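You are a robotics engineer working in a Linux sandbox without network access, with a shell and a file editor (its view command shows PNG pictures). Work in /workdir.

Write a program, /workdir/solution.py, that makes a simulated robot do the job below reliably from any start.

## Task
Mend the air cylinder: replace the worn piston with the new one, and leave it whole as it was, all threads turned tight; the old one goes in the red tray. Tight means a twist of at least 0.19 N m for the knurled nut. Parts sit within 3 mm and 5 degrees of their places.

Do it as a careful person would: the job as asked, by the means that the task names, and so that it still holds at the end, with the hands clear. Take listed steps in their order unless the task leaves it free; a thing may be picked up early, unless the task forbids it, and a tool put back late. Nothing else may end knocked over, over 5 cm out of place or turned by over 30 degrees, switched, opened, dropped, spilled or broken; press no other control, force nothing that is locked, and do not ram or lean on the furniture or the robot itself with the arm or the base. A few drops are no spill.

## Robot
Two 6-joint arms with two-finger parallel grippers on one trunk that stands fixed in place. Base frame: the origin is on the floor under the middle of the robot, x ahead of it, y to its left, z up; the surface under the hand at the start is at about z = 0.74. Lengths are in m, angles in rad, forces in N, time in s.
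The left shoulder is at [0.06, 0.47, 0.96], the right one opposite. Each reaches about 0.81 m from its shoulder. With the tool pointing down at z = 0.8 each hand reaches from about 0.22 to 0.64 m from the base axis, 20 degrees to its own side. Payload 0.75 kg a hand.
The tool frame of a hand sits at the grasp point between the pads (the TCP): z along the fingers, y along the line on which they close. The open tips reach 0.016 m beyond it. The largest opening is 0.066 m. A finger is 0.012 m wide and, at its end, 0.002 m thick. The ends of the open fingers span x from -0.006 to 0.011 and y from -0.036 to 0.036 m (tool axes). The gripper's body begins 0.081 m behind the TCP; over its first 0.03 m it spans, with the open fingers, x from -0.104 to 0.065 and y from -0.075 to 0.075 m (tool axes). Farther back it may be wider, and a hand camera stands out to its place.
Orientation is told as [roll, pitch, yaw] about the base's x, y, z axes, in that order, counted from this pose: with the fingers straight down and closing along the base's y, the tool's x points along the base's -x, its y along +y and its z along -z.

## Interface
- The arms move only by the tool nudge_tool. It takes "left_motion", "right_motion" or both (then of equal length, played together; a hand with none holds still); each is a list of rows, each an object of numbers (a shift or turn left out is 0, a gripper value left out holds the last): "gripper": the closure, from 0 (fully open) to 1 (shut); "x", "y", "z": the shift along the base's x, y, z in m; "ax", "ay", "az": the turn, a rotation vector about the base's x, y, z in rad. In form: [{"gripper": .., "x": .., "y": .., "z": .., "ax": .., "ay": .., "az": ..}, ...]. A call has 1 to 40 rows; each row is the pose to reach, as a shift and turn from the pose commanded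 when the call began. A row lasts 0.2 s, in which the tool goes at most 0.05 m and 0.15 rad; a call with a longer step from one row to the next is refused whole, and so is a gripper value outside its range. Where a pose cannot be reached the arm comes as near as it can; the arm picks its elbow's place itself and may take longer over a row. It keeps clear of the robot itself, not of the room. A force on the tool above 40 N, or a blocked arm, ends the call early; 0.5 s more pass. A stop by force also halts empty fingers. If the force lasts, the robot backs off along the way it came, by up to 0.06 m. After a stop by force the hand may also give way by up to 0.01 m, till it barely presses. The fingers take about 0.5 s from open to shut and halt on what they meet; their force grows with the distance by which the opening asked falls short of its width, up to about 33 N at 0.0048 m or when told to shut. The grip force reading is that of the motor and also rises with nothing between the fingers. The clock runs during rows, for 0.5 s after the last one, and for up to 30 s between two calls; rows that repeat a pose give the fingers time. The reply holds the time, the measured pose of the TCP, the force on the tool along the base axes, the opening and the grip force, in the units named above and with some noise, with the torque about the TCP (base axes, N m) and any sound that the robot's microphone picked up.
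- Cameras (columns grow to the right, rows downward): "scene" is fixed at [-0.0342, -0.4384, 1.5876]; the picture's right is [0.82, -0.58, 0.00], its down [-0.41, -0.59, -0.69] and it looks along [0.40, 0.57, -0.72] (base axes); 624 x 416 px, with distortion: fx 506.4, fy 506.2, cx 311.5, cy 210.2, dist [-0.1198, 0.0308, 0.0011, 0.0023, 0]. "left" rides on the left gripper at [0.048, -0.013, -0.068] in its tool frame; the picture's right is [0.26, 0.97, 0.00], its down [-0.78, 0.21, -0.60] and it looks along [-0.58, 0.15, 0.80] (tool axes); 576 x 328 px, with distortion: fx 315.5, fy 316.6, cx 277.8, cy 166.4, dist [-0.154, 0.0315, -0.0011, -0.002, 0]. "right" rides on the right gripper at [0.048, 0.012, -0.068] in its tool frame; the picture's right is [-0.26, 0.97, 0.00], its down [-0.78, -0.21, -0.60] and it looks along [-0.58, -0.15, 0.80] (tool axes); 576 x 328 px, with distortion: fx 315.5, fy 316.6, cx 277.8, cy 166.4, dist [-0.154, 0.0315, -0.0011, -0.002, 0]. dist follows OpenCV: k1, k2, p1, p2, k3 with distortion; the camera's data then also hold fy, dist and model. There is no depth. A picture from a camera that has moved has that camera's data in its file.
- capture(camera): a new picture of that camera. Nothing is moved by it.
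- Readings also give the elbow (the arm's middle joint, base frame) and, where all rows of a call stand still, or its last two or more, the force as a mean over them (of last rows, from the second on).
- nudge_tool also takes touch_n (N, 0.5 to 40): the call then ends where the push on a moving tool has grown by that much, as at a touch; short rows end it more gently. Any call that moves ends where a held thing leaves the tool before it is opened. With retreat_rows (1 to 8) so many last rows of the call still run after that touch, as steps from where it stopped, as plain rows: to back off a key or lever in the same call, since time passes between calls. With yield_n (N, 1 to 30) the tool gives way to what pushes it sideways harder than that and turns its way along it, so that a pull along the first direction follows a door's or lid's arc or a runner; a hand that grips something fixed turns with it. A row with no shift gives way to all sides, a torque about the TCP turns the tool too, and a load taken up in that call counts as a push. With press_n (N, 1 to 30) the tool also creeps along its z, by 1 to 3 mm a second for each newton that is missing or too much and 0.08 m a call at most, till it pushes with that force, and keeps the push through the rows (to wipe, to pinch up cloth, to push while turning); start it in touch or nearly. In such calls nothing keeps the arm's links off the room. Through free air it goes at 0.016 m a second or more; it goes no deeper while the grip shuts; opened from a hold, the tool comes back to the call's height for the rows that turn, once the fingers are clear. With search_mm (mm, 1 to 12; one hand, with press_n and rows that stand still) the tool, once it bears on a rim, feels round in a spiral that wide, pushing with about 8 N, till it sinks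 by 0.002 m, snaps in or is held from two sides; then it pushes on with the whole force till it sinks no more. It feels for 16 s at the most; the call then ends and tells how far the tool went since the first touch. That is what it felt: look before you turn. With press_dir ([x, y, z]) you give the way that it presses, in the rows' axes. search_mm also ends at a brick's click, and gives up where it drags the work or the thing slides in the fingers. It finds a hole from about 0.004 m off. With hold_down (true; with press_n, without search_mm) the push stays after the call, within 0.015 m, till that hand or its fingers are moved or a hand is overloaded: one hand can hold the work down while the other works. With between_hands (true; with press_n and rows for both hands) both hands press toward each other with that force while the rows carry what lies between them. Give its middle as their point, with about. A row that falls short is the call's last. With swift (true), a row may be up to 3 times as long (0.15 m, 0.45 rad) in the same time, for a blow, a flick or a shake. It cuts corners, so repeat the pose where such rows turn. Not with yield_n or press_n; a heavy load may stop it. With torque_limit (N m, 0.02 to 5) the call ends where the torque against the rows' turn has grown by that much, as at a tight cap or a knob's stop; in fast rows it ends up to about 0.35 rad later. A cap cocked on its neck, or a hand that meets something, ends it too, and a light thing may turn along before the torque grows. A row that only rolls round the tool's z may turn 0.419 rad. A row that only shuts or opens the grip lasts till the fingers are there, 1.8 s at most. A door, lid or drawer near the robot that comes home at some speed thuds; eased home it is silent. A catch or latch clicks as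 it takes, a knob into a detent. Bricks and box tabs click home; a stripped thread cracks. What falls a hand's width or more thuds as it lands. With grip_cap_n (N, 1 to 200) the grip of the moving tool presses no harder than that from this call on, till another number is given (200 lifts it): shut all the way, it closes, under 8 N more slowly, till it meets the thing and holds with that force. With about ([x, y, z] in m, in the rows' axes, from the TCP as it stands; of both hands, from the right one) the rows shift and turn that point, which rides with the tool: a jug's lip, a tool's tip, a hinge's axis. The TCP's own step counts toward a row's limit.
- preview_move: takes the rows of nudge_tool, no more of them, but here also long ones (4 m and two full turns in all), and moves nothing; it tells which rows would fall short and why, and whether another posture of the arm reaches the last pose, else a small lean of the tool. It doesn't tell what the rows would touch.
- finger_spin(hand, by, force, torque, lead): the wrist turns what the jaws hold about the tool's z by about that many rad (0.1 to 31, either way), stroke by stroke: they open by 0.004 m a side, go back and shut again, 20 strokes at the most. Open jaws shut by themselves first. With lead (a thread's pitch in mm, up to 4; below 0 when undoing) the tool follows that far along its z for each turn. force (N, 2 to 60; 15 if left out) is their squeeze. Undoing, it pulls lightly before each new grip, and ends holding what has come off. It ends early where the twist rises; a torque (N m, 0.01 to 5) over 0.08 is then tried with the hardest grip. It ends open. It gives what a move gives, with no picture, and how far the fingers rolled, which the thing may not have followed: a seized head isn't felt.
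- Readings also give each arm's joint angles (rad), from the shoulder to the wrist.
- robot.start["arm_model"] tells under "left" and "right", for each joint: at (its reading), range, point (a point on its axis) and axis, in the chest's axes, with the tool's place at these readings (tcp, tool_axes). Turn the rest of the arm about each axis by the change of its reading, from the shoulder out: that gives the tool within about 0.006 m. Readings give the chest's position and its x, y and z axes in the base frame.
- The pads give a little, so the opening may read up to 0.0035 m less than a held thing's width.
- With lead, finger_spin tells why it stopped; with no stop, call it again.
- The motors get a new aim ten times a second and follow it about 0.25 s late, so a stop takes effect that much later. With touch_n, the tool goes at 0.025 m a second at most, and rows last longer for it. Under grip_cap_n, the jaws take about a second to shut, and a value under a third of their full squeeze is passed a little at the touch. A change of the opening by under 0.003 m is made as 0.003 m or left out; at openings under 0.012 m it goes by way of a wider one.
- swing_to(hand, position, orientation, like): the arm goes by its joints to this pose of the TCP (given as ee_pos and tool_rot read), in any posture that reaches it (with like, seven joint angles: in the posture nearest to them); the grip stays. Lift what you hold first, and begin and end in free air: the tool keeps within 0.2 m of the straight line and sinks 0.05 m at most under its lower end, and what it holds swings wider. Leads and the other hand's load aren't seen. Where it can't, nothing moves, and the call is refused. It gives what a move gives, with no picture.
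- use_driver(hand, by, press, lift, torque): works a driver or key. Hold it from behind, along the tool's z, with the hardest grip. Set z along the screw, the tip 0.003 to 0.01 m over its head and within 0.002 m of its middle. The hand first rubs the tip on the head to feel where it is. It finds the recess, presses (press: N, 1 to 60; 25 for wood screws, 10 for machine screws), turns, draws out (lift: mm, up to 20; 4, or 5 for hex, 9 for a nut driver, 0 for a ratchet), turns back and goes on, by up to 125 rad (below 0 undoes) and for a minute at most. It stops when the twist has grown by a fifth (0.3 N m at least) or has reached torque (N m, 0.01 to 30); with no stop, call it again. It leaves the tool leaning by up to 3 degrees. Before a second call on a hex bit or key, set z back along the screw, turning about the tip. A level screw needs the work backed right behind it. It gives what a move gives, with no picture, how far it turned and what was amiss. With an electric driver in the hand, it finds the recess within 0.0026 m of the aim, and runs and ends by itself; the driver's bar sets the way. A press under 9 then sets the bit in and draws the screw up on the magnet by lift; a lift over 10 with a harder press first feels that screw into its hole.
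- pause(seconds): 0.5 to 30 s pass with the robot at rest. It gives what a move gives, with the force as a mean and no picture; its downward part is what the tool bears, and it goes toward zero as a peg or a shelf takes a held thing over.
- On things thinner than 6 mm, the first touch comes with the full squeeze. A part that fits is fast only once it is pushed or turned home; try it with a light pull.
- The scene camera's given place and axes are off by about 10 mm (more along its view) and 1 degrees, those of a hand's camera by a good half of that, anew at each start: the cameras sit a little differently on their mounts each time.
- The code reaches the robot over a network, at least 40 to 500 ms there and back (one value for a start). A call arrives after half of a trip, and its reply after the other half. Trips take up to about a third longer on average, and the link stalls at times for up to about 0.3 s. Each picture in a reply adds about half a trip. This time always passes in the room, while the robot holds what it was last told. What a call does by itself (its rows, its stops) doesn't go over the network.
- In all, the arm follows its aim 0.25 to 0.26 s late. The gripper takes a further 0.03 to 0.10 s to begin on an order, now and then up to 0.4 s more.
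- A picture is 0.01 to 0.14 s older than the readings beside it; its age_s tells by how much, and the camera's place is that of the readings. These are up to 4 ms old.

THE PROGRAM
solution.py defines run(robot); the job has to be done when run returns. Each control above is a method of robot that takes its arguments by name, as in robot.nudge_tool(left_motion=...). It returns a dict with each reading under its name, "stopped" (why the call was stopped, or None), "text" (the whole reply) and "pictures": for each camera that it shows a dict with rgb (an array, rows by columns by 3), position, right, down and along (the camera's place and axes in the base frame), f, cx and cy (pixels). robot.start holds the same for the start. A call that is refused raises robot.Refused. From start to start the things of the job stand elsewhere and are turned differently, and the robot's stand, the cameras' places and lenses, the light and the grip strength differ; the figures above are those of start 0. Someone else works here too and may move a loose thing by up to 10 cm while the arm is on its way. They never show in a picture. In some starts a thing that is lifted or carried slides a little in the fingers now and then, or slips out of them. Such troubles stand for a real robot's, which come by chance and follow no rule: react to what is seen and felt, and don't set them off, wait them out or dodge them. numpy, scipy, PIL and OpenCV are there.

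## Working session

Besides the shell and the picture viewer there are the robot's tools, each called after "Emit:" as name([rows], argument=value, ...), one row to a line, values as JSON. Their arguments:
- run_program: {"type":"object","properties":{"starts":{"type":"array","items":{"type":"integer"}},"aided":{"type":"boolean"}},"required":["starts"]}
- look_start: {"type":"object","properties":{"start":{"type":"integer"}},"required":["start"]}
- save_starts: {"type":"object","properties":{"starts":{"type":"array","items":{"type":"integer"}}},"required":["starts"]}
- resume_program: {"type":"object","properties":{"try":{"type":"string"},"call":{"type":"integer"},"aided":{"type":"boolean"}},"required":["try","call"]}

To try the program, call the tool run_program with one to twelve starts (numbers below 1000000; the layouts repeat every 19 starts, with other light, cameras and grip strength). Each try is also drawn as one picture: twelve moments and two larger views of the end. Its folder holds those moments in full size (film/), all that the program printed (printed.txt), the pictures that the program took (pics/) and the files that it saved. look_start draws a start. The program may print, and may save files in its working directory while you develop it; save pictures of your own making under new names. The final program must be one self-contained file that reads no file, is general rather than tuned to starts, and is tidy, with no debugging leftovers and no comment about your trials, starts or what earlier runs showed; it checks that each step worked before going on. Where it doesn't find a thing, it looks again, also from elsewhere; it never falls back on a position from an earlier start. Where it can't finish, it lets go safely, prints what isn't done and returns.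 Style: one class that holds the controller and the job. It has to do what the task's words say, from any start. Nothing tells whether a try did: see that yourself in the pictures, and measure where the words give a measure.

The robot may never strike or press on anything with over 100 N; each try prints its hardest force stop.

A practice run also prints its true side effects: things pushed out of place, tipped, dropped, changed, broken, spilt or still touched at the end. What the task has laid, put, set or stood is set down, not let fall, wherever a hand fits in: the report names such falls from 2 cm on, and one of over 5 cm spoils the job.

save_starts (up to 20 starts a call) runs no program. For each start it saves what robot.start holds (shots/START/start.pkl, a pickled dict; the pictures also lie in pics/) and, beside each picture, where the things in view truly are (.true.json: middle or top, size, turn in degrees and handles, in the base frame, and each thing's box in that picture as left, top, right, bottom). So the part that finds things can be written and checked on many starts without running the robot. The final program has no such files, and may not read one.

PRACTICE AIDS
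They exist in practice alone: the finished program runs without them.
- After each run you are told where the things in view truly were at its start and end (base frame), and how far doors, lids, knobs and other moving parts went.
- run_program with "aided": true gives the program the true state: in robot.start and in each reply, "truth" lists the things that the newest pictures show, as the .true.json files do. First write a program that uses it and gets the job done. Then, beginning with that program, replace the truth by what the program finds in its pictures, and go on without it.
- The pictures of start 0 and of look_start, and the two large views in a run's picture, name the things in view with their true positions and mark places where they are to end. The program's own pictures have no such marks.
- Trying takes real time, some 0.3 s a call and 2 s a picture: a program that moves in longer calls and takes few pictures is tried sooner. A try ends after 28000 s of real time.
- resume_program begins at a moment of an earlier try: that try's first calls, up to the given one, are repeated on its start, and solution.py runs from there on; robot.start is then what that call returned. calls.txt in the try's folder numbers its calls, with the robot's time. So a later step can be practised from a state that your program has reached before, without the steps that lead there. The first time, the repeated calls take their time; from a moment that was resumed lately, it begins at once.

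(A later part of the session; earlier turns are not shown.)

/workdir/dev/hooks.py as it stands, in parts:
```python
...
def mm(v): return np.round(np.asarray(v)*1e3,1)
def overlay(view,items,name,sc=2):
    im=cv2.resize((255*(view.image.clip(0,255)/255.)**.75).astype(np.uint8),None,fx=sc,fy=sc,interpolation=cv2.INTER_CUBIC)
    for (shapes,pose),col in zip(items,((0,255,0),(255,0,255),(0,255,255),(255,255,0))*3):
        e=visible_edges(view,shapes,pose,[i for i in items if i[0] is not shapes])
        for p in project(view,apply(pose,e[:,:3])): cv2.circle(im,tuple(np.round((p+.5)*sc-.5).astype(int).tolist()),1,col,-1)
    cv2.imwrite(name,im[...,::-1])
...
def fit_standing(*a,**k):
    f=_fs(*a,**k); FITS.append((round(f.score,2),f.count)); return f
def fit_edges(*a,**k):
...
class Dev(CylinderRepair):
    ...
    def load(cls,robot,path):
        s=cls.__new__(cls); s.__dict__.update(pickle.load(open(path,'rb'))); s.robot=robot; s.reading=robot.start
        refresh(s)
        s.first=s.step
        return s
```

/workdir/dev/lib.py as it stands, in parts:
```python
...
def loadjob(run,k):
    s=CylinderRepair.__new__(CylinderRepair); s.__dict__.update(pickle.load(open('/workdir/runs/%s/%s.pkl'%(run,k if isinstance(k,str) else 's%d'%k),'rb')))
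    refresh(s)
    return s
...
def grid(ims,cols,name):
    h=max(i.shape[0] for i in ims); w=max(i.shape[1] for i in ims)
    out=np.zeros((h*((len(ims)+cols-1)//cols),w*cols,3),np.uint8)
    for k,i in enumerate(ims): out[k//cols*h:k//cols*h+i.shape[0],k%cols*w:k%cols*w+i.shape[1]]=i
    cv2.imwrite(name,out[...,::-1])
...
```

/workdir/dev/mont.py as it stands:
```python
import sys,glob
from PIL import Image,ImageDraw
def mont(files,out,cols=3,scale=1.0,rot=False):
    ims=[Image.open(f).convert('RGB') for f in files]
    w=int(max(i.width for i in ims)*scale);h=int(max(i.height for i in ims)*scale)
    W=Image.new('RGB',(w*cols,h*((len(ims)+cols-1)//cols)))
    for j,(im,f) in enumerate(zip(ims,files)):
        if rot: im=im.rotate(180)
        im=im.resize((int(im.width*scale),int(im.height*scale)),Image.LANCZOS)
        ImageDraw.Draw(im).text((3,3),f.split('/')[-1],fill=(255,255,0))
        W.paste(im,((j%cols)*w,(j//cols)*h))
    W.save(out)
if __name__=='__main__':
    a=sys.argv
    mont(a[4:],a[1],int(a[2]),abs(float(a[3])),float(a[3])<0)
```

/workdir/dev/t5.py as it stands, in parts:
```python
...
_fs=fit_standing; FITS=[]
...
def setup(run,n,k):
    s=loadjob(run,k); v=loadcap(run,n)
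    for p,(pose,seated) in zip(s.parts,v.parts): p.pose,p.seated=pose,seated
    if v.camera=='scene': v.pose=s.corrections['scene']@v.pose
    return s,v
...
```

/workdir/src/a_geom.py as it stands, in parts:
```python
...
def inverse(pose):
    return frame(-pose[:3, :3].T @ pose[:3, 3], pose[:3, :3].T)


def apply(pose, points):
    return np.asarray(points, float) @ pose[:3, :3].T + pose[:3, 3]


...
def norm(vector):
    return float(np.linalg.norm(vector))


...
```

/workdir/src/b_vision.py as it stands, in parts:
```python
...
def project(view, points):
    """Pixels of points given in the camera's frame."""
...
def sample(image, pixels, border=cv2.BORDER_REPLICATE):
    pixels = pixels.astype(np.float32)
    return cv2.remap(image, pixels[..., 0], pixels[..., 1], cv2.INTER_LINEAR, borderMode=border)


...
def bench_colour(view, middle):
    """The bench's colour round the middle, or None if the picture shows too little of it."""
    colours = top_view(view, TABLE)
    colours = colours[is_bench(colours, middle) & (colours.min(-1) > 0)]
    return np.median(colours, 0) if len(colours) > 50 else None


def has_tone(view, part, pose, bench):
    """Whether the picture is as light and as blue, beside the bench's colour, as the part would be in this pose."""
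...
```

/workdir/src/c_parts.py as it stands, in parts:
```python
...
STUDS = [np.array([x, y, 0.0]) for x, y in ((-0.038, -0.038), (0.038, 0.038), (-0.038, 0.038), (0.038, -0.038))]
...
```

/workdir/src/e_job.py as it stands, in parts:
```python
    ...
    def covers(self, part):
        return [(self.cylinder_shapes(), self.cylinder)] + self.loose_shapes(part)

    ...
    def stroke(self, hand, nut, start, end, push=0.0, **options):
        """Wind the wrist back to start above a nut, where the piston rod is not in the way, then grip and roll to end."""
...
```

```bash
cd /workdir; for s in 6 8 9 12 14 16 0 1 4 7 18 10; do echo "--- $s: $(grep '^==' runs/030_start$s/dev.log | awk '{print $3}' | tr '\n' ' ') cpu $(grep '^==' runs/030_start$s/dev.log | tail -1 | awk '{print $NF}')"; grep '^!!' runs/030_start$s/dev.log | grep -v "torque against\|the twist" | cut -c1-190 | head -14; done
```

```text
--- 6: t=0.0 t=122.8 t=635.0 t=682.0 t=732.0 t=789.9 t=920.9 t=1403.3  cpu 80
!! RECOVER a pose is out of the right arm's reach | persist attempt pick move follow follow solve
!! RECOVER a pose is out of the right arm's reach | persist attempt pick move follow follow solve
--- 8: t=0.0 t=128.3 t=633.6 t=671.3 t=758.4 t=847.2 t=893.6 t=1363.2  cpu 84
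!! #411 t=909.3 nudge_tool | stopped in row 8 (right hand): the held thing left the tool; the commanded pose is now the measured one
!! RECOVER the nut slipped out of the fingers | persist attempt pick rise rise move follow follow send
--- 9: t=0.0 t=120.9 t=598.1 t=631.9 t=708.3 t=793.6 t=834.4 t=1335.8  cpu 76
!! #551 t=1197.2 nudge_tool | stopped in row 8 (right hand): the arm was blocked (hand on something outside); the commanded pose is now the measured one
!! RECOVER the right wrist was held up | persist attempt run_on stroke stroke
!! #563 t=1217.9 nudge_tool | stopped in row 7 (right hand): the held thing left the tool; the commanded pose is now the measured one
!! RECOVER the fingers came off a nut | persist attempt pick unscrew stroke stroke
--- 12: t=0.0 t=131.7 t=657.4 t=698.3 t=755.0 t=852.0 t=898.8 t=1357.8  cpu 81
--- 14: t=0.0 t=138.8 t=669.0 t=711.4 t=773.2  cpu 51
!! RECOVER the new piston is not to be found | persist attempt locate locate
!! RECOVER the new piston is not to be found | persist attempt locate locate
!! RECOVER the fingers missed the new piston | persist attempt pick
!! RECOVER the new piston is not to be found | persist attempt locate locate
!! RECOVER the new piston is not to be found | persist attempt locate locate
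!! ABORT clock
--- 16: t=0.0 t=133.9 t=700.8 t=754.9 t=814.2 t=876.1 t=1062.7 t=1591.8  cpu 83
!! #346 t=882.1 nudge_tool | right hand out of reach, approached as far as the arm can: row 16 (row 16: the arm can't take that pose from this posture; short by 0.009 m and 0.017 rad)
!! RECOVER the right arm was held up | persist attempt locate locate travel cross move follow follow
!! #351 t=889.9 nudge_tool | right hand out of reach, approached as far as the arm can: row 4 (row 4: the arm can't take that pose from this posture; short by 0.008 m and 0.017 rad)
!! RECOVER the right arm was held up | persist attempt locate locate travel cross move follow follow
!! RECOVER a pose is out of the right arm's reach | persist attempt lower_head travel cross rise rise move follow follow solve
!! #379 t=948.2 nudge_tool | right hand out of reach, approached as far as the arm can: row 3 (row 3: the arm can't take that pose from this posture; short by 0.004 m and 0.017 rad)
!! #389 t=965.9 nudge_tool | right hand out of reach, approached as far as the arm can: row 5 (row 5: the arm can't take that pose from this posture; short by 0.004 m and 0.017 rad)
--- 0: t=0.0 t=128.5 t=641.5 t=678.0 t=725.6 t=782.3 t=824.8 t=1285.2  cpu 68
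--- 1: t=0.0 t=132.1 t=1185.8 t=1227.7 t=1320.8 t=1418.0 t=1474.2 t=2095.2  cpu 161
!! #104 t=250.8 nudge_tool | heard: thud / stopped in row 6 (right hand): the held thing left the tool; the commanded pose is now the measured one
!! RECOVER the nut slipped out of the fingers | persist attempt put_aside set_down set_down travel cross move follow follow send
!! #128 t=304.9 nudge_tool | heard: thud / stopped in row 5 (right hand): the held thing left the tool; the commanded pose is now the measured one
!! RECOVER the nut slipped out of the fingers | persist attempt put_aside set_down set_down travel cross roll send
!! RECOVER the nut is not to be found | persist attempt locate locate
!! RECOVER the nut is not to be found | persist attempt locate locate
!! #716 t=1626.9 nudge_tool | stopped in row 6 (right hand): the force on the tool passed its limit at 45 N (the readings are from after the stop); the commanded pose is now the measured one
!! RECOVER the right arm was held up | persist attempt run_on stroke stroke embrace move follow follow
!! RECOVER the fingers came off a nut | persist attempt run_on stroke stroke
!! RECOVER the nut has tilted in the fingers | persist attempt run_on align
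!! #796 t=1786.7 nudge_tool | stopped in row 13 (right hand): the torque grew by the amount asked; the commanded pose is now the measured one
--- 4: t=0.0 t=148.0 t=730.6 t=788.4 t=839.5 t=891.7 t=943.4 t=1539.1  cpu 81
!! #420 t=1103.2 nudge_tool | heard: thud / stopped in row 4 (left hand): the held thing left the tool; the commanded pose is now the measured one
!! RECOVER the nut slipped out of the fingers | persist attempt run_on travel cross roll send
--- 7: t=0.0 t=170.5 t=693.5 t=749.4 t=793.9 t=844.1 t=893.1 t=1381.4  cpu 105
--- 18: t=0.0 t=130.4 t=715.3 t=752.9 t=843.9 t=938.6 t=982.0 t=1689.0  cpu 117
!! #197 t=494.7 nudge_tool | stopped in row 9 (right hand): the held thing left the tool; the commanded pose is now the measured one
!! RECOVER the nut slipped out of the fingers | persist attempt pick rise rise move follow follow send
!! #212 t=530.4 nudge_tool | stopped in row 16 (left hand): the held thing left the tool; the commanded pose is now the measured one
!! RECOVER the fingers came off a nut | persist attempt pick unscrew stroke stroke
!! #531 t=1227.6 nudge_tool | stopped in row 6 (right hand): the held thing left the tool; the commanded pose is now the measured one
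!! RECOVER the nut slipped out of the fingers | persist attempt run_on travel cross rise rise move follow follow send
!! #641 t=1492.8 nudge_tool | stopped in row 7 (right hand): the held thing left the tool; the commanded pose is now the measured one
!! RECOVER the nut slipped out of the fingers | persist attempt run_on travel cross rise rise move follow follow send
!! RECOVER the nut is not to be found | persist attempt locate locate
--- 10: t=0.0 t=120.2 t=590.7 t=624.6 t=676.1 t=727.6 t=766.5 t=1177.3  cpu 67
```

```bash
cd /workdir; sed -n '/tightening the nuts/,$p' runs/030_start10/dev.log | cut -c1-330
```

```text
== #531 t=1177.3 tightening the nuts cpu 67
  #535 sight right True 0.81 298 0.4 0.6 0.9 -4.9 3.4 0.7
 #535 near nut [(np.float64(0.9), 55), (np.float64(0.92), 56), (np.float64(0.95), 58), (np.float64(0.36), 22), (np.float64(0.38), 23)] [-38.5 -38.2   1.3] err [-0.5 -0.3  0.8] tilt 0.3/0
 #535 located nut right lean 0.00 [-38.4 -38.1   0.9]
  #539 r stroke -1.0 h=1.3 pos -0.4 0.8 21.9 | tilt 0.00 q7 -0.99 | lag -1 -1 3 -3 0 -7 | F 0.4 1.0 2.7 Mz -0.01 | open 0.0234 32.6
  #555 r stroke -1.0 h=1.3 pos -0.5 0.2 22.4 | tilt 0.01 q7 -1.00 | lag 0 -2 6 -1 -6 -5 | F -1.4 -0.7 2.9 Mz -0.08 | open 0.0234 32.8
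 tightened 0 0.13 3.52
    -0.93:0.04/0.02 -0.85:0.03/0.02 -0.77:0.06/0.03 -0.57:0.04/0.02 -0.37:0.01/-0.02 -0.17:0.04/0.02 0.03:0.05/0.04 0.23:0.04/0.04 0.43:0.07/0.06 0.63:0.05/0.04 0.83:0.06/0.05 1.03:0.07/0.07 -0.81:0.05/0.04 -0.61:0.06/0.02 -0.41:0.06/0.02 -0.21:0.04/0.02 -0.01:0.06/0.01 0.18:0.11/0.10 0.27:0.08/0.07 0.45:0.24/0.22
  #569 sight right False 0.96 25 0.2 0.7 0.2 0.1 -0.2 0.6
 #569 near nut [(np.float64(0.87), 53), (np.float64(0.87), 53), (np.float64(0.87), 53), (np.float64(0.87), 53), (np.float64(0.36), 22)] [37.9 38.   0.9] err [-0.2 -0.   0.4] tilt 0.3/0
 #569 located nut right lean 0.00 [38.2 37.7  0.8]
  #573 r stroke -1.0 h=0.9 pos -0.3 -0.8 22.0 | tilt 0.00 q7 -1.00 | lag 1 3 -3 0 1 0 | F -0.5 -0.1 5.1 Mz 0.0 | open 0.0234 32.9
  #589 r stroke -1.0 h=0.9 pos -0.4 -0.5 21.2 | tilt 0.00 q7 -1.00 | lag 0 2 -3 0 2 -3 | F 2.2 1.1 4.9 Mz 0.03 | open 0.0232 33.2
 tightened 1 0.13 3.12
    -0.92:0.03/0.04 -0.85:0.07/0.06 -0.77:0.06/0.06 -0.57:0.05/0.05 -0.37:0.02/-0.01 -0.16:0.05/0.08 0.04:0.03/0.02 0.23:0.04/0.04 0.43:0.04/0.02 0.64:0.04/0.04 0.83:0.06/0.06 1.03:0.03/0.03 -0.81:0.05/0.02 -0.61:0.05/0.03 -0.41:0.07/0.07 -0.21:0.06/0.05 -0.01:0.10/0.09 0.06:0.13/0.11
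  #601 sight right True 0.88 129 0.4 0.1 -0.6 -0.4 2.0 1.2
 #601 near nut [(np.float64(0.9), 56), (np.float64(0.9), 56), (np.float64(0.9), 56), (np.float64(0.35), 22), (np.float64(0.35), 22)] [-38.4  37.7   0.7] err [-0.5 -0.4  0.2] tilt 0.4/0
 #601 located nut right lean 0.00 [-38.3  37.8   0.6]
  #605 r stroke -1.0 h=0.7 pos -0.9 0.3 20.4 | tilt 0.00 q7 -0.99 | lag -1 -2 1 -3 1 -7 | F 1.0 1.6 3.4 Mz -0.03 | open 0.0238 33.5
  #621 r stroke -1.0 h=0.7 pos -0.6 -0.6 22.7 | tilt 0.00 q7 -0.99 | lag 0 3 -1 1 -1 -8 | F -0.4 -1.3 2.8 Mz -0.01 | open 0.0238 32.3
 tightened 2 0.13 3.12
    -0.93:0.06/0.06 -0.85:0.06/0.05 -0.77:0.06/0.08 -0.57:0.07/0.05 -0.37:0.05/0.04 -0.17:0.05/0.04 0.03:0.06/0.08 0.23:0.05/0.01 0.43:0.05/0.02 0.63:0.03/-0.01 0.83:0.05/0.01 1.03:0.04/0.03 -0.81:0.05/0.03 -0.61:0.05/0.04 -0.41:0.06/0.05 -0.21:0.05/0.05 -0.01:0.09/0.08 0.06:0.14/0.14
  #633 sight right True 0.81 62 0.1 0.8 0.2 -1.9 2.6 -1.8
 #633 near nut [(np.float64(0.9), 56), (np.float64(0.87), 54), (np.float64(0.87), 54), (np.float64(0.27), 17), (np.float64(0.34), 21)] [ 37.6 -38.4   0.7] err [-0.4 -0.4  0.2] tilt 0.2/0
 #633 located nut right lean 0.00 [ 37.7 -38.3   0.9]
  #637 r stroke -1.0 h=0.7 pos -0.5 0.4 22.7 | tilt 0.00 q7 -0.99 | lag 0 3 -1 -1 2 -6 | F 1.3 -0.5 3.7 Mz -0.01 | open 0.0234 33.0
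  #653 r stroke -1.0 h=0.7 pos -0.4 0.2 23.0 | tilt 0.00 q7 -1.00 | lag 1 4 -2 -3 2 0 | F 0.8 0.3 2.5 Mz 0.03 | open 0.0236 32.7
 tightened 3 0.13 3.24
    -0.93:0.04/0.02 -0.85:0.03/-0.01 -0.77:0.05/0.03 -0.57:0.06/0.04 -0.37:0.03/-0.02 -0.17:0.03/-0.01 0.03:0.05/0.04 0.23:0.04/0.04 0.43:0.03/0.01 0.63:0.04/0.04 0.83:0.05/0.06 1.03:0.05/0.03 -0.80:0.04/0.04 -0.61:0.06/0.06 -0.41:0.05/0.04 -0.20:0.02/0.00 -0.01:0.03/0.02 0.18:0.15/0.13
  #665 sight right True 0.78 290 0.3 0.4 0.9 -4.0 3.0 1.6
 #665 near nut [(np.float64(0.92), 56), (np.float64(0.93), 57), (np.float64(0.93), 57), (np.float64(0.33), 20), (np.float64(0.33), 20)] [-38.6 -38.4   0.7] err [-0.7 -0.4  1.2] tilt 0.3/0
 #665 located nut right lean 0.00 [-38.2 -37.8   1.3]
  #669 r stroke -1.0 h=0.7 pos -0.5 -0.1 22.2 | tilt 0.00 q7 -1.00 | lag 0 -1 3 0 -4 -3 | F -1.5 -0.6 5.3 Mz 0.05 | open 0.0238 33.1
 tightened 0 0.3 0.4
    -0.96:0.30/0.31 -0.88:0.30/0.31 -0.79:0.23/0.25 -0.69:0.11/0.13 -0.63:0.25/0.25
  #680 sight right False 0.97 28 -0.0 0.3 0.1 -0.0 -0.1 0.5
 #680 near nut [(np.float64(0.92), 56), (np.float64(0.92), 56), (np.float64(0.92), 56), (np.float64(0.36), 22), (np.float64(0.33), 20)] [37.8 37.7  0.2] err [-0.3 -0.3  0.7] tilt 0.3/0
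 #680 located nut right lean 0.00 [38.2 37.8  0.9]
  #684 r stroke -1.0 h=0.2 pos -0.4 -0.5 20.6 | tilt 0.01 q7 -1.00 | lag 1 -2 3 -1 -3 -5 | F 1.3 0.8 2.7 Mz 0.03 | open 0.0232 32.7
 tightened 1 0.3 0.32
    -0.95:0.16/0.12 -0.87:0.21/0.22 -0.80:0.29/0.30 -0.73:0.38/0.39
  #694 sight right True 0.89 129 0.7 0.5 -0.8 0.5 0.3 -0.2
 #694 near nut [(np.float64(0.87), 54), (np.float64(0.87), 54), (np.float64(0.87), 54), (np.float64(0.37), 23), (np.float64(0.39), 24)] [-38.2  37.9   0.2] err [-0.3 -0.2  0.7] tilt 0.3/0
 #694 located nut right lean 0.00 [-37.8  38.2   0.7]
  #698 r stroke -1.0 h=0.2 pos -0.6 -0.9 22.3 | tilt 0.00 q7 -0.99 | lag 0 2 -1 0 -2 -10 | F -2.4 -1.6 1.1 Mz -0.03 | open 0.0238 33.1
 tightened 2 0.3 0.4
    -0.95:0.19/0.18 -0.86:0.18/0.19 -0.78:0.17/0.17 -0.71:0.24/0.23 -0.64:0.30/0.29
  #709 sight right True 0.81 63 0.0 0.6 -0.0 -2.5 2.6 -2.0
 #709 near nut [(np.float64(0.93), 57), (np.float64(0.93), 57), (np.float64(0.92), 56), (np.float64(0.31), 19), (np.float64(0.32), 20)] [ 37.6 -38.5  -0.1] err [-0.4 -0.5  0.4] tilt 0.2/0
 #709 located nut right lean 0.00 [ 37.8 -38.2   0.7]
  #713 r stroke -1.0 h=0.0 pos -0.4 -0.3 22.6 | tilt 0.00 q7 -1.00 | lag 1 4 -2 -3 2 -4 | F -0.4 0.1 1.1 Mz 0.01 | open 0.0234 32.6
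 tightened 3 0.3 0.24
    -0.95:0.19/0.17 -0.87:0.26/0.28 -0.80:0.30/0.29
  #722 sight right True 0.80 298 0.3 0.3 0.4 -3.6 2.7 1.9
 #722 near nut [(np.float64(0.92), 56), (np.float64(0.92), 56), (np.float64(0.92), 56), (np.float64(0.34), 21), (np.float64(0.36), 22)] [-38.5 -38.3   0. ] err [-0.5 -0.3  0.5] tilt 0.3/0
 #722 located nut right lean 0.00 [-38.2 -37.8   0.7]
  #726 r stroke -1.0 h=0.0 pos -0.4 -0.6 22.2 | tilt 0.00 q7 -1.00 | lag 1 1 0 -1 -1 -3 | F 0.2 -0.4 4.8 Mz 0.07 | open 0.0238 33.1
 tightened 0 0.3 0.08
    -0.96:0.36/0.39
  #733 sight right False 1.00 29 -0.1 0.3 0.1 -0.1 -0.0 0.6
 #733 near nut [(np.float64(0.92), 56), (np.float64(0.93), 57), (np.float64(0.93), 57), (np.float64(0.33), 20), (np.float64(0.34), 21)] [37.8 37.7  0.2] err [-0.2 -0.3  0.7] tilt 0.3/0
 #733 located nut right lean 0.00 [38.2 37.8  0.2]
  #738 r stroke -1.0 h=0.1 pos -0.6 -0.2 21.2 | tilt 0.00 q7 -0.99 | lag 0 -6 -1 0 -1 -8 | F 2.5 1.6 4.2 Mz -0.12 | open 0.0239 32.9
 tightened 1 0.3 0.32
    -0.95:0.24/0.23 -0.87:0.19/0.19 -0.79:0.17/0.14 -0.72:0.30/0.31
  #748 sight right True 0.90 127 0.3 -0.1 -0.7 -0.8 -0.1 1.8
 #748 near nut [(np.float64(0.87), 53), (np.float64(0.89), 54), (np.float64(0.34), 21), (np.float64(0.36), 22), (np.float64(0.31), 19)] [-38.5  37.4   0.3] err [-0.6 -0.6  0.8] tilt 0.4/0
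 #748 located nut right lean 0.00 [-37.8  38.2   0.2]
  #752 r stroke -1.0 h=0.3 pos -1.1 0.6 21.3 | tilt 0.00 q7 -1.00 | lag -2 -1 2 -1 -1 -5 | F 1.2 2.5 5.1 Mz -0.03 | open 0.0238 32.6
 tightened 2 0.3 0.08
    -0.96:0.33/0.34
  #759 sight right True 0.81 65 0.2 0.4 0.4 -1.6 2.6 -2.4
 #759 near nut [(np.float64(0.92), 56), (np.float64(0.92), 56), (np.float64(0.93), 57), (np.float64(0.36), 22), (np.float64(0.33), 20)] [ 37.6 -38.7   0.3] err [-0.4 -0.7  0.8] tilt 0.2/0
 #759 located nut right lean 0.00 [ 37.8 -38.2  -0. ]
  #763 r stroke -1.0 h=0.3 pos -0.4 0.1 22.7 | tilt 0.00 q7 -0.99 | lag 0 5 -4 -1 5 -11 | F -1.6 -1.2 1.0 Mz -0.05 | open 0.0238 33.4
 tightened 3 0.3 0.32
    -0.94:0.15/0.15 -0.86:0.14/0.14 -0.80:0.29/0.29 -0.73:0.36/0.37
END 772 1500.4
```

```bash
cd /workdir; cat > dev/tight.py <<'EOF'
import sys,pickle,glob,re,numpy as np
exec(open('/workdir/dev/lib.py').read())
def yaws(run):
    s=loadjob(run,7); out=[]
    for f in sorted(glob.glob('/workdir/runs/%s/caps/*.pkl'%run)):
        n=int(f.split('/')[-1][:4])
        if n<s.n: continue
        d=pickle.load(open(f,'rb')); y={}
        for t in d['truth'] or []:
            if t['name']=='knurled nut' and 'centre' in t:
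                y[int(np.argmin([norm(np.array(t['centre'])[:2]-s.shift[:2]-apply(s.cylinder,p)[:2]) for p in STUDS]))]=t['yaw']
        out.append((n,y))
    return out
for run in sys.argv[1:]:
    Y=yaws(run); L=open('/workdir/runs/%s/dev.log'%run).read().split('tightening the nuts')[1].split('\n'); n=0
    print('---',run)
    for i,l in enumerate(L):
        m=re.match(r'\s+#(\d+) (\w) stroke.*tilt (\S+)',l)
        if m: n=int(m.group(1)); h=m.group(2); tilt=m.group(3)
        if l.startswith(' tightened'):
            k=int(l.split()[1]); tw=l.split()[2]
            if tw=='0.13' and 'all' not in sys.argv[0]: tail=4
            else: tail=20
            b=[y[k] for m_,y in Y if m_<n and k in y][-1:]; a=[y[k] for m_,y in Y if m_>n and k in y][:1]
            f=[x.split(':')[1].split('/')[0][1:] for x in L[i+1].split()][-tail:]
            print(k,h,tilt,tw,'gave %3d'%np.degrees(float(l.split()[3])),'nut',b,a,int((b[0]-a[0]+90)%360-90) if a and b else '',' '.join(f))
EOF
python3 dev/tight.py 030_start{10,6,12,0} | grep -v " 0.13 "
```

```text
--- 030_start10
0 r 0.00 0.3 gave  22 nut [-117.0] [-117.0] 0 .30 .30 .23 .11 .25
1 r 0.01 0.3 gave  18 nut [-96.0] [-109.0] 13 .16 .21 .29 .38
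2 r 0.00 0.3 gave  22 nut [-99.0] [-109.0] 10 .19 .18 .17 .24 .30
3 r 0.00 0.3 gave  13 nut [-105.0] [-112.0] 7 .19 .26 .30
0 r 0.00 0.3 gave   4 nut [-117.0] [-117.0] 0 .36
1 r 0.00 0.3 gave  18 nut [-109.0] [-110.0] 1 .24 .19 .17 .30
2 r 0.00 0.3 gave   4 nut [-109.0] [-110.0] 1 .33
3 r 0.00 0.3 gave  18 nut [-112.0] []  .15 .14 .29 .36
--- 030_start6
0 r 0.01 0.3 gave  13 nut [176.0] [175.0] 1 .20 .18 .30
1 l 0.03 0.3 gave  13 nut [115.0] [104.0] 11 .18 .26 .35
2 l 0.00 0.3 gave  13 nut [-137.0] [-146.0] 9 .16 .27 .32
3 r 0.00 0.3 gave  13 nut [26.0] []  .21 .27 .33
--- 030_start12
0 r 0.00 0.3 gave   9 nut [-114.0] [-117.0] 3 .29 .31
1 r 0.08 0.3 gave  18 nut [25.0] [13.0] 12 .16 .23 .29 .37
2 r 0.00 0.3 gave   9 nut [-87.0] [-93.0] 6 .27 .33
3 r 0.00 0.3 gave  22 nut [-48.0] []  .20 .10 .20 .27 .32
--- 030_start0
0 r 0.00 0.3 gave  22 nut [-91.0] [-93.0] 2 .26 .26 .14 .27 .36
1 l 0.01 0.3 gave  27 nut [-114.0] [-126.0] 12 .16 .11 .18 .24 .27 .33
2 l 0.00 0.3 gave  13 nut [12.0] [1.0] 11 .21 .28 .38
3 r 0.00 0.3 gave   9 nut [-174.0] [-176.0] 2 .29 .37
0 r 0.00 0.3 gave  18 nut [-93.0] [-94.0] 1 .30 .25 .15 .20
1 l 0.00 0.3 gave   4 nut [-126.0] [-126.0] 0 .33
2 l 0.00 0.3 gave  13 nut [1.0] [0.0] 1 .14 .25 .37
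3 r 0.01 0.3 gave   9 nut [-176.0] []  .21 .34
```

```bash
cd /workdir; sed -i 's/np.float64(\([0-9.]*\))/\1/g' runs/030_start*/dev.log; sed -i 's/FITS.append((round(f.score,2),f.count))/FITS.append((round(float(f.score),2),f.count))/' dev/hooks.py dev/t5.py; grep "new piston" runs/030_start14/dev.log | cut -c1-200 | head -32
```

```text
 #59 scan left new piston [(0.86, 177)] [-91.4 206.1 -99.1] err [ 0.7 -2.3 -0.6] tilt 1.1/0
 #96 scan scene new piston [(0.65, 157)] [193.6 377.7 -97.9] err [284.9 169.4   0.6] tilt 0.4/0
 #148 scan scene new piston [(0.55, 132)] None 
 #195 scan scene new piston [(0.64, 156)] [193.7 377.7 -97.9] err [285.  169.4   0.6] tilt 0.4/0
 #242 scan scene new piston [(0.6, 146)] None 
 #264 scan scene new piston [(0.55, 133)] None 
== #305 t=773.2 fitting the new piston cpu 51
 #308 near new piston [(0.0, 0), (0.0, 0), (0.27, 41)] None NONE err [285.  169.4   0.6] tilt 0.4/0
 #308 scan left new piston [(0.29, 48), (0.0, 0), (0.46, 31)] None 
 #312 scan left new piston [(0.34, 80), (0.59, 127), (0.46, 107)] None 
 #314 scan scene new piston [(0.61, 148), (0.57, 141), (0.59, 143)] None 
 #314 scan right new piston [(0.0, 0), (0.0, 0), (0.52, 125)] None 
 #316 scan left new piston [(0.32, 75), (0.57, 123), (0.46, 106)] None 
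 #319 scan left new piston [(0.37, 72), (0.0, 0), (0.0, 0)] None 
 #321 scan left new piston [(0.35, 70), (0.0, 0), (0.0, 0)] None 
 #324 scan left new piston [(0.46, 56), (0.5, 108), (0.43, 101)] None 
 #327 scan left new piston [(0.33, 74), (0.61, 114), (0.58, 133)] None 
 #329 scan left new piston [(0.44, 97), (0.53, 125), (0.66, 136)] [192.4 387.4 -87. ] err [260.1 171.7   6.5] tilt 23.2/0
 #332 near new piston [(0.0, 0), (0.77, 48), (0.36, 48)] [158.2 457.5 -54.6] err [249.7 189.5 -36.3] tilt 106.4/0
 #336 near new piston [(0.0, 0), (0.0, 0), (0.0, 0)] None NONE err [249.7 189.5 -36.3] tilt 106.4/0
 #336 scan left new piston [(0.0, 0), (0.0, 0), (0.0, 0)] None 
!! RECOVER the new piston is not to be found | persist attempt locate locate
 #344 near new piston [(0.0, 0), (0.47, 29), (0.33, 46)] None NONE err [285.  169.4   0.6] tilt 0.4/0
 #344 scan left new piston [(0.26, 36), (0.0, 0), (0.0, 0)] None 
 #348 scan left new piston [(0.34, 80), (0.54, 118), (0.46, 105)] None 
 #350 scan scene new piston [(0.63, 153)] [193.7 377.4 -97.9] err [285.  169.    0.6] tilt 0.4/0
 #353 near new piston [(0.0, 0), (0.39, 33), (0.32, 43)] None NONE err [285.  169.    0.6] tilt 0.4/0
 #353 scan left new piston [(0.44, 24), (0.0, 0), (0.61, 41)] None 
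 #353 scan right new piston [(0.0, 0), (0.0, 0), (0.5, 119)] None 
 #356 scan left new piston [(0.0, 0), (0.55, 120), (0.46, 105)] None 
 #359 scan left new piston [(0.0, 0), (0.0, 0), (0.0, 0)] None 
 #361 scan left new piston [(0.0, 0), (0.0, 0), (0.0, 0)] None 
```

```bash
cd /workdir; python3 dev/mont.py /tmp/m.png 3 1 runs/030_start14/caps/0{096,308,312,319,332}_*.png $(ls runs/030_start14/caps/005[0-9]_*.png | tail -4)
```

```text
(no output)
```

View /tmp/m.png

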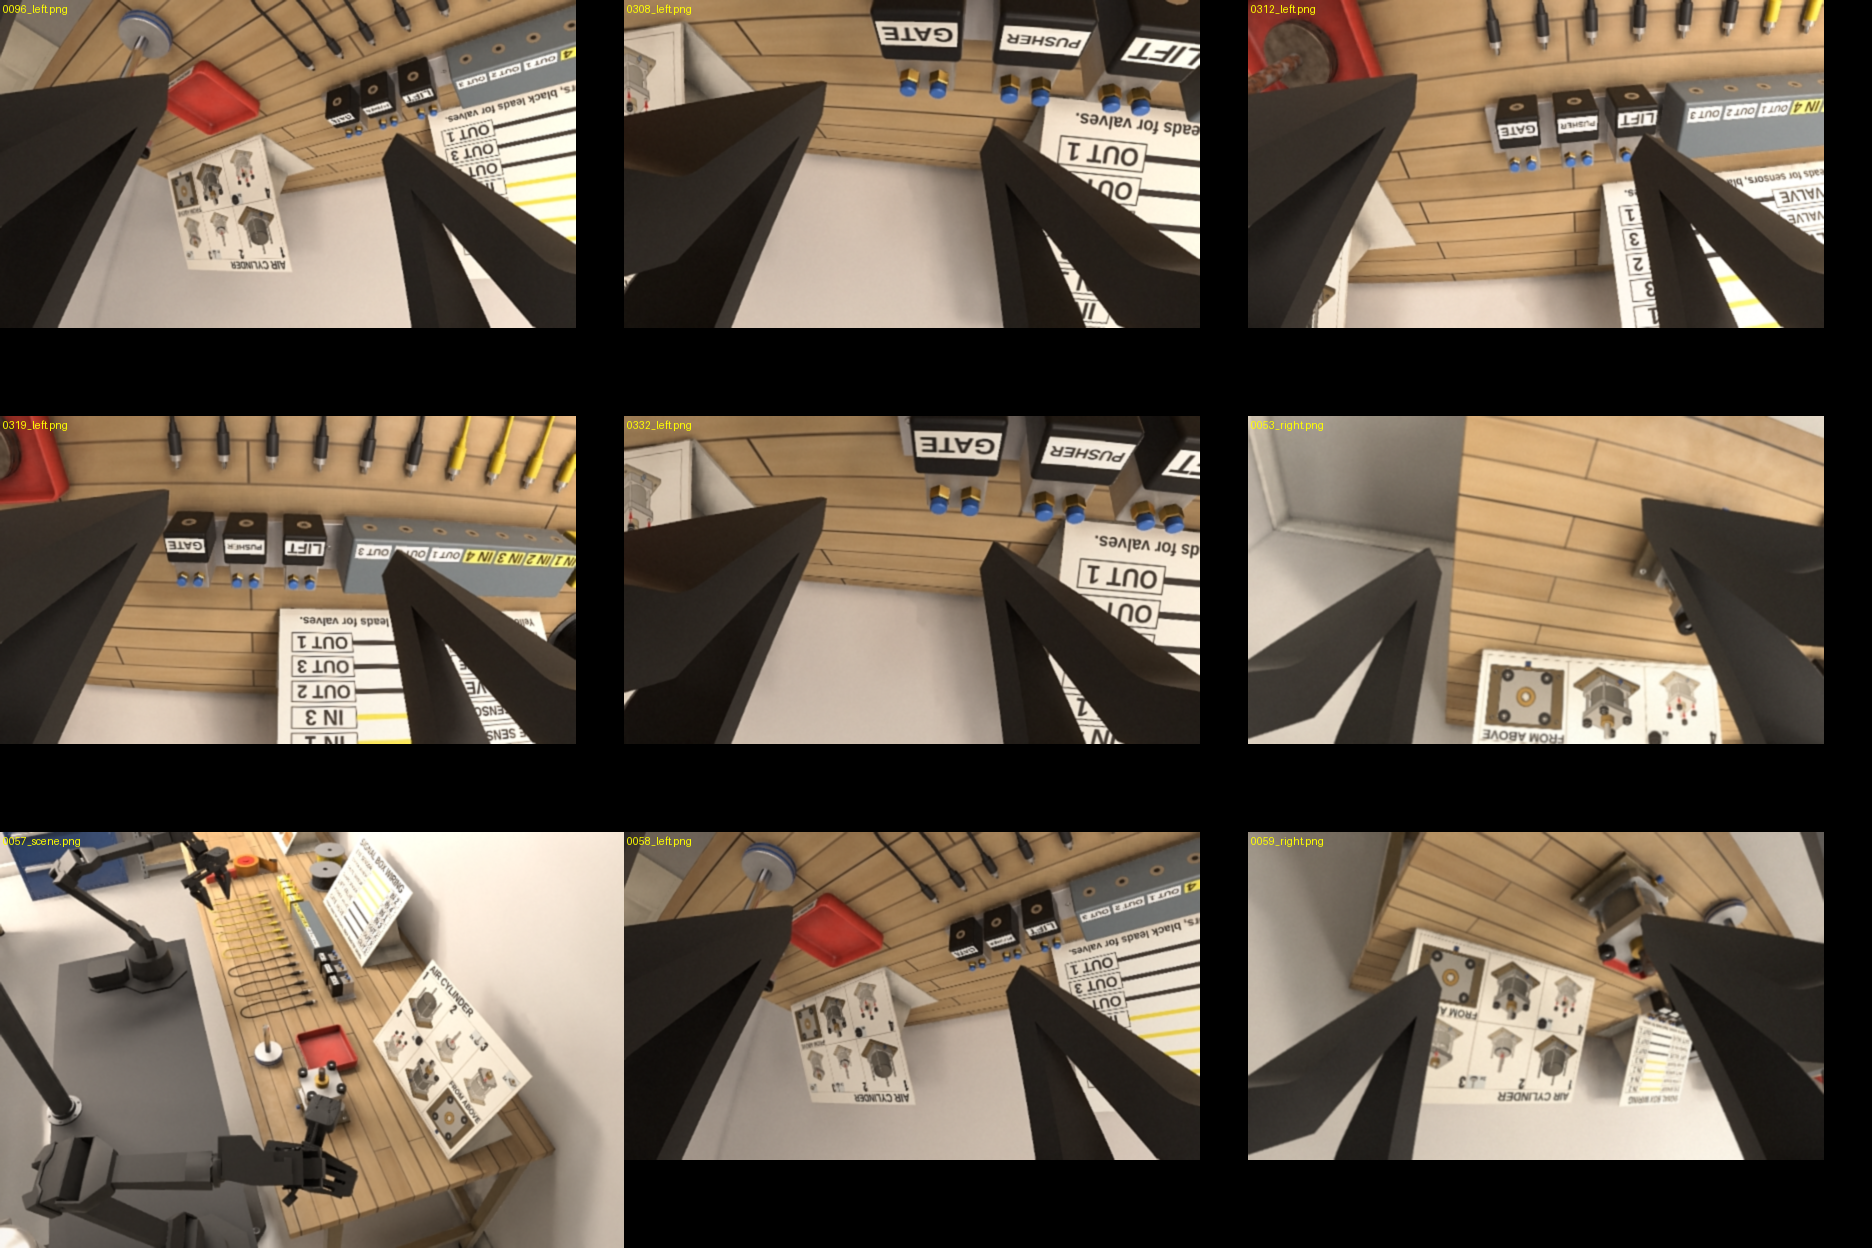

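```bash
cd /workdir; cat > /tmp/d.py <<'EOF'
exec(open('/workdir/dev/t5.py').read())
ims=[]
for run,n in (('030_start14',95),('030_start14',147),('027_start15',None),('027_start2',None)):
    s0=loadjob(run,1); n=n or s0.n-2
    s,v=setup(run,n,1); P=s0.new.pose; s.new.pose=None
    b=bench_colour(v,s.cylinder[:3,3]); px=project(v,apply(inverse(v.pose)@P,s.new.patch)); c=np.median(sample(v.image,px[None])[0],0)
    f=_fs(v,s.new.shapes,[P],22,[.006,.006,.0015,.012,.012,.2],s.covers(s.new))
    print(run,v.camera,b,c,(c/b)[2]/(c/b)[0],has_tone(v,s.new,P,b),f.score,f.count,mm(f.place[:3,3]-P[:3,3]))
    im=overlay(v,[(s.new.shapes,inverse(v.pose)@P)],sc=4); c=(px.mean(0)*4).astype(int); ims.append(np.pad(im,((200,200),(200,200),(0,0)))[c[1]-50:c[1]+350,c[0]:c[0]+400])
grid(ims,4,'/tmp/m.png')
EOF
python3 /tmp/d.py
```

```text
030_start14 scene [174.1694 141.127  101.375 ] [79.2969 74.     68.2593] 1.4789269 True 0.4403292181069959 107 [-27.5  76.    0.1]
030_start14 scene [171.     139.2061 100.9648] [113.8086 107.1836  99.4219] 1.4795609 True 0.6255144032921811 152 [-2.1  3.  -0.6]
027_start15 scene [147.9482 126.1719  97.2397] [56.3896 55.4517 57.2461] 1.5445873 True 0.37344398340248963 90 [15.8 49.9 -0.3]
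027_start2 scene [157.9375 128.7188  93.625 ] [127.9785 117.3184  86.9609] 1.1462532 False 0.5797101449275363 120 [-22.2  21.4  -0.2]
```

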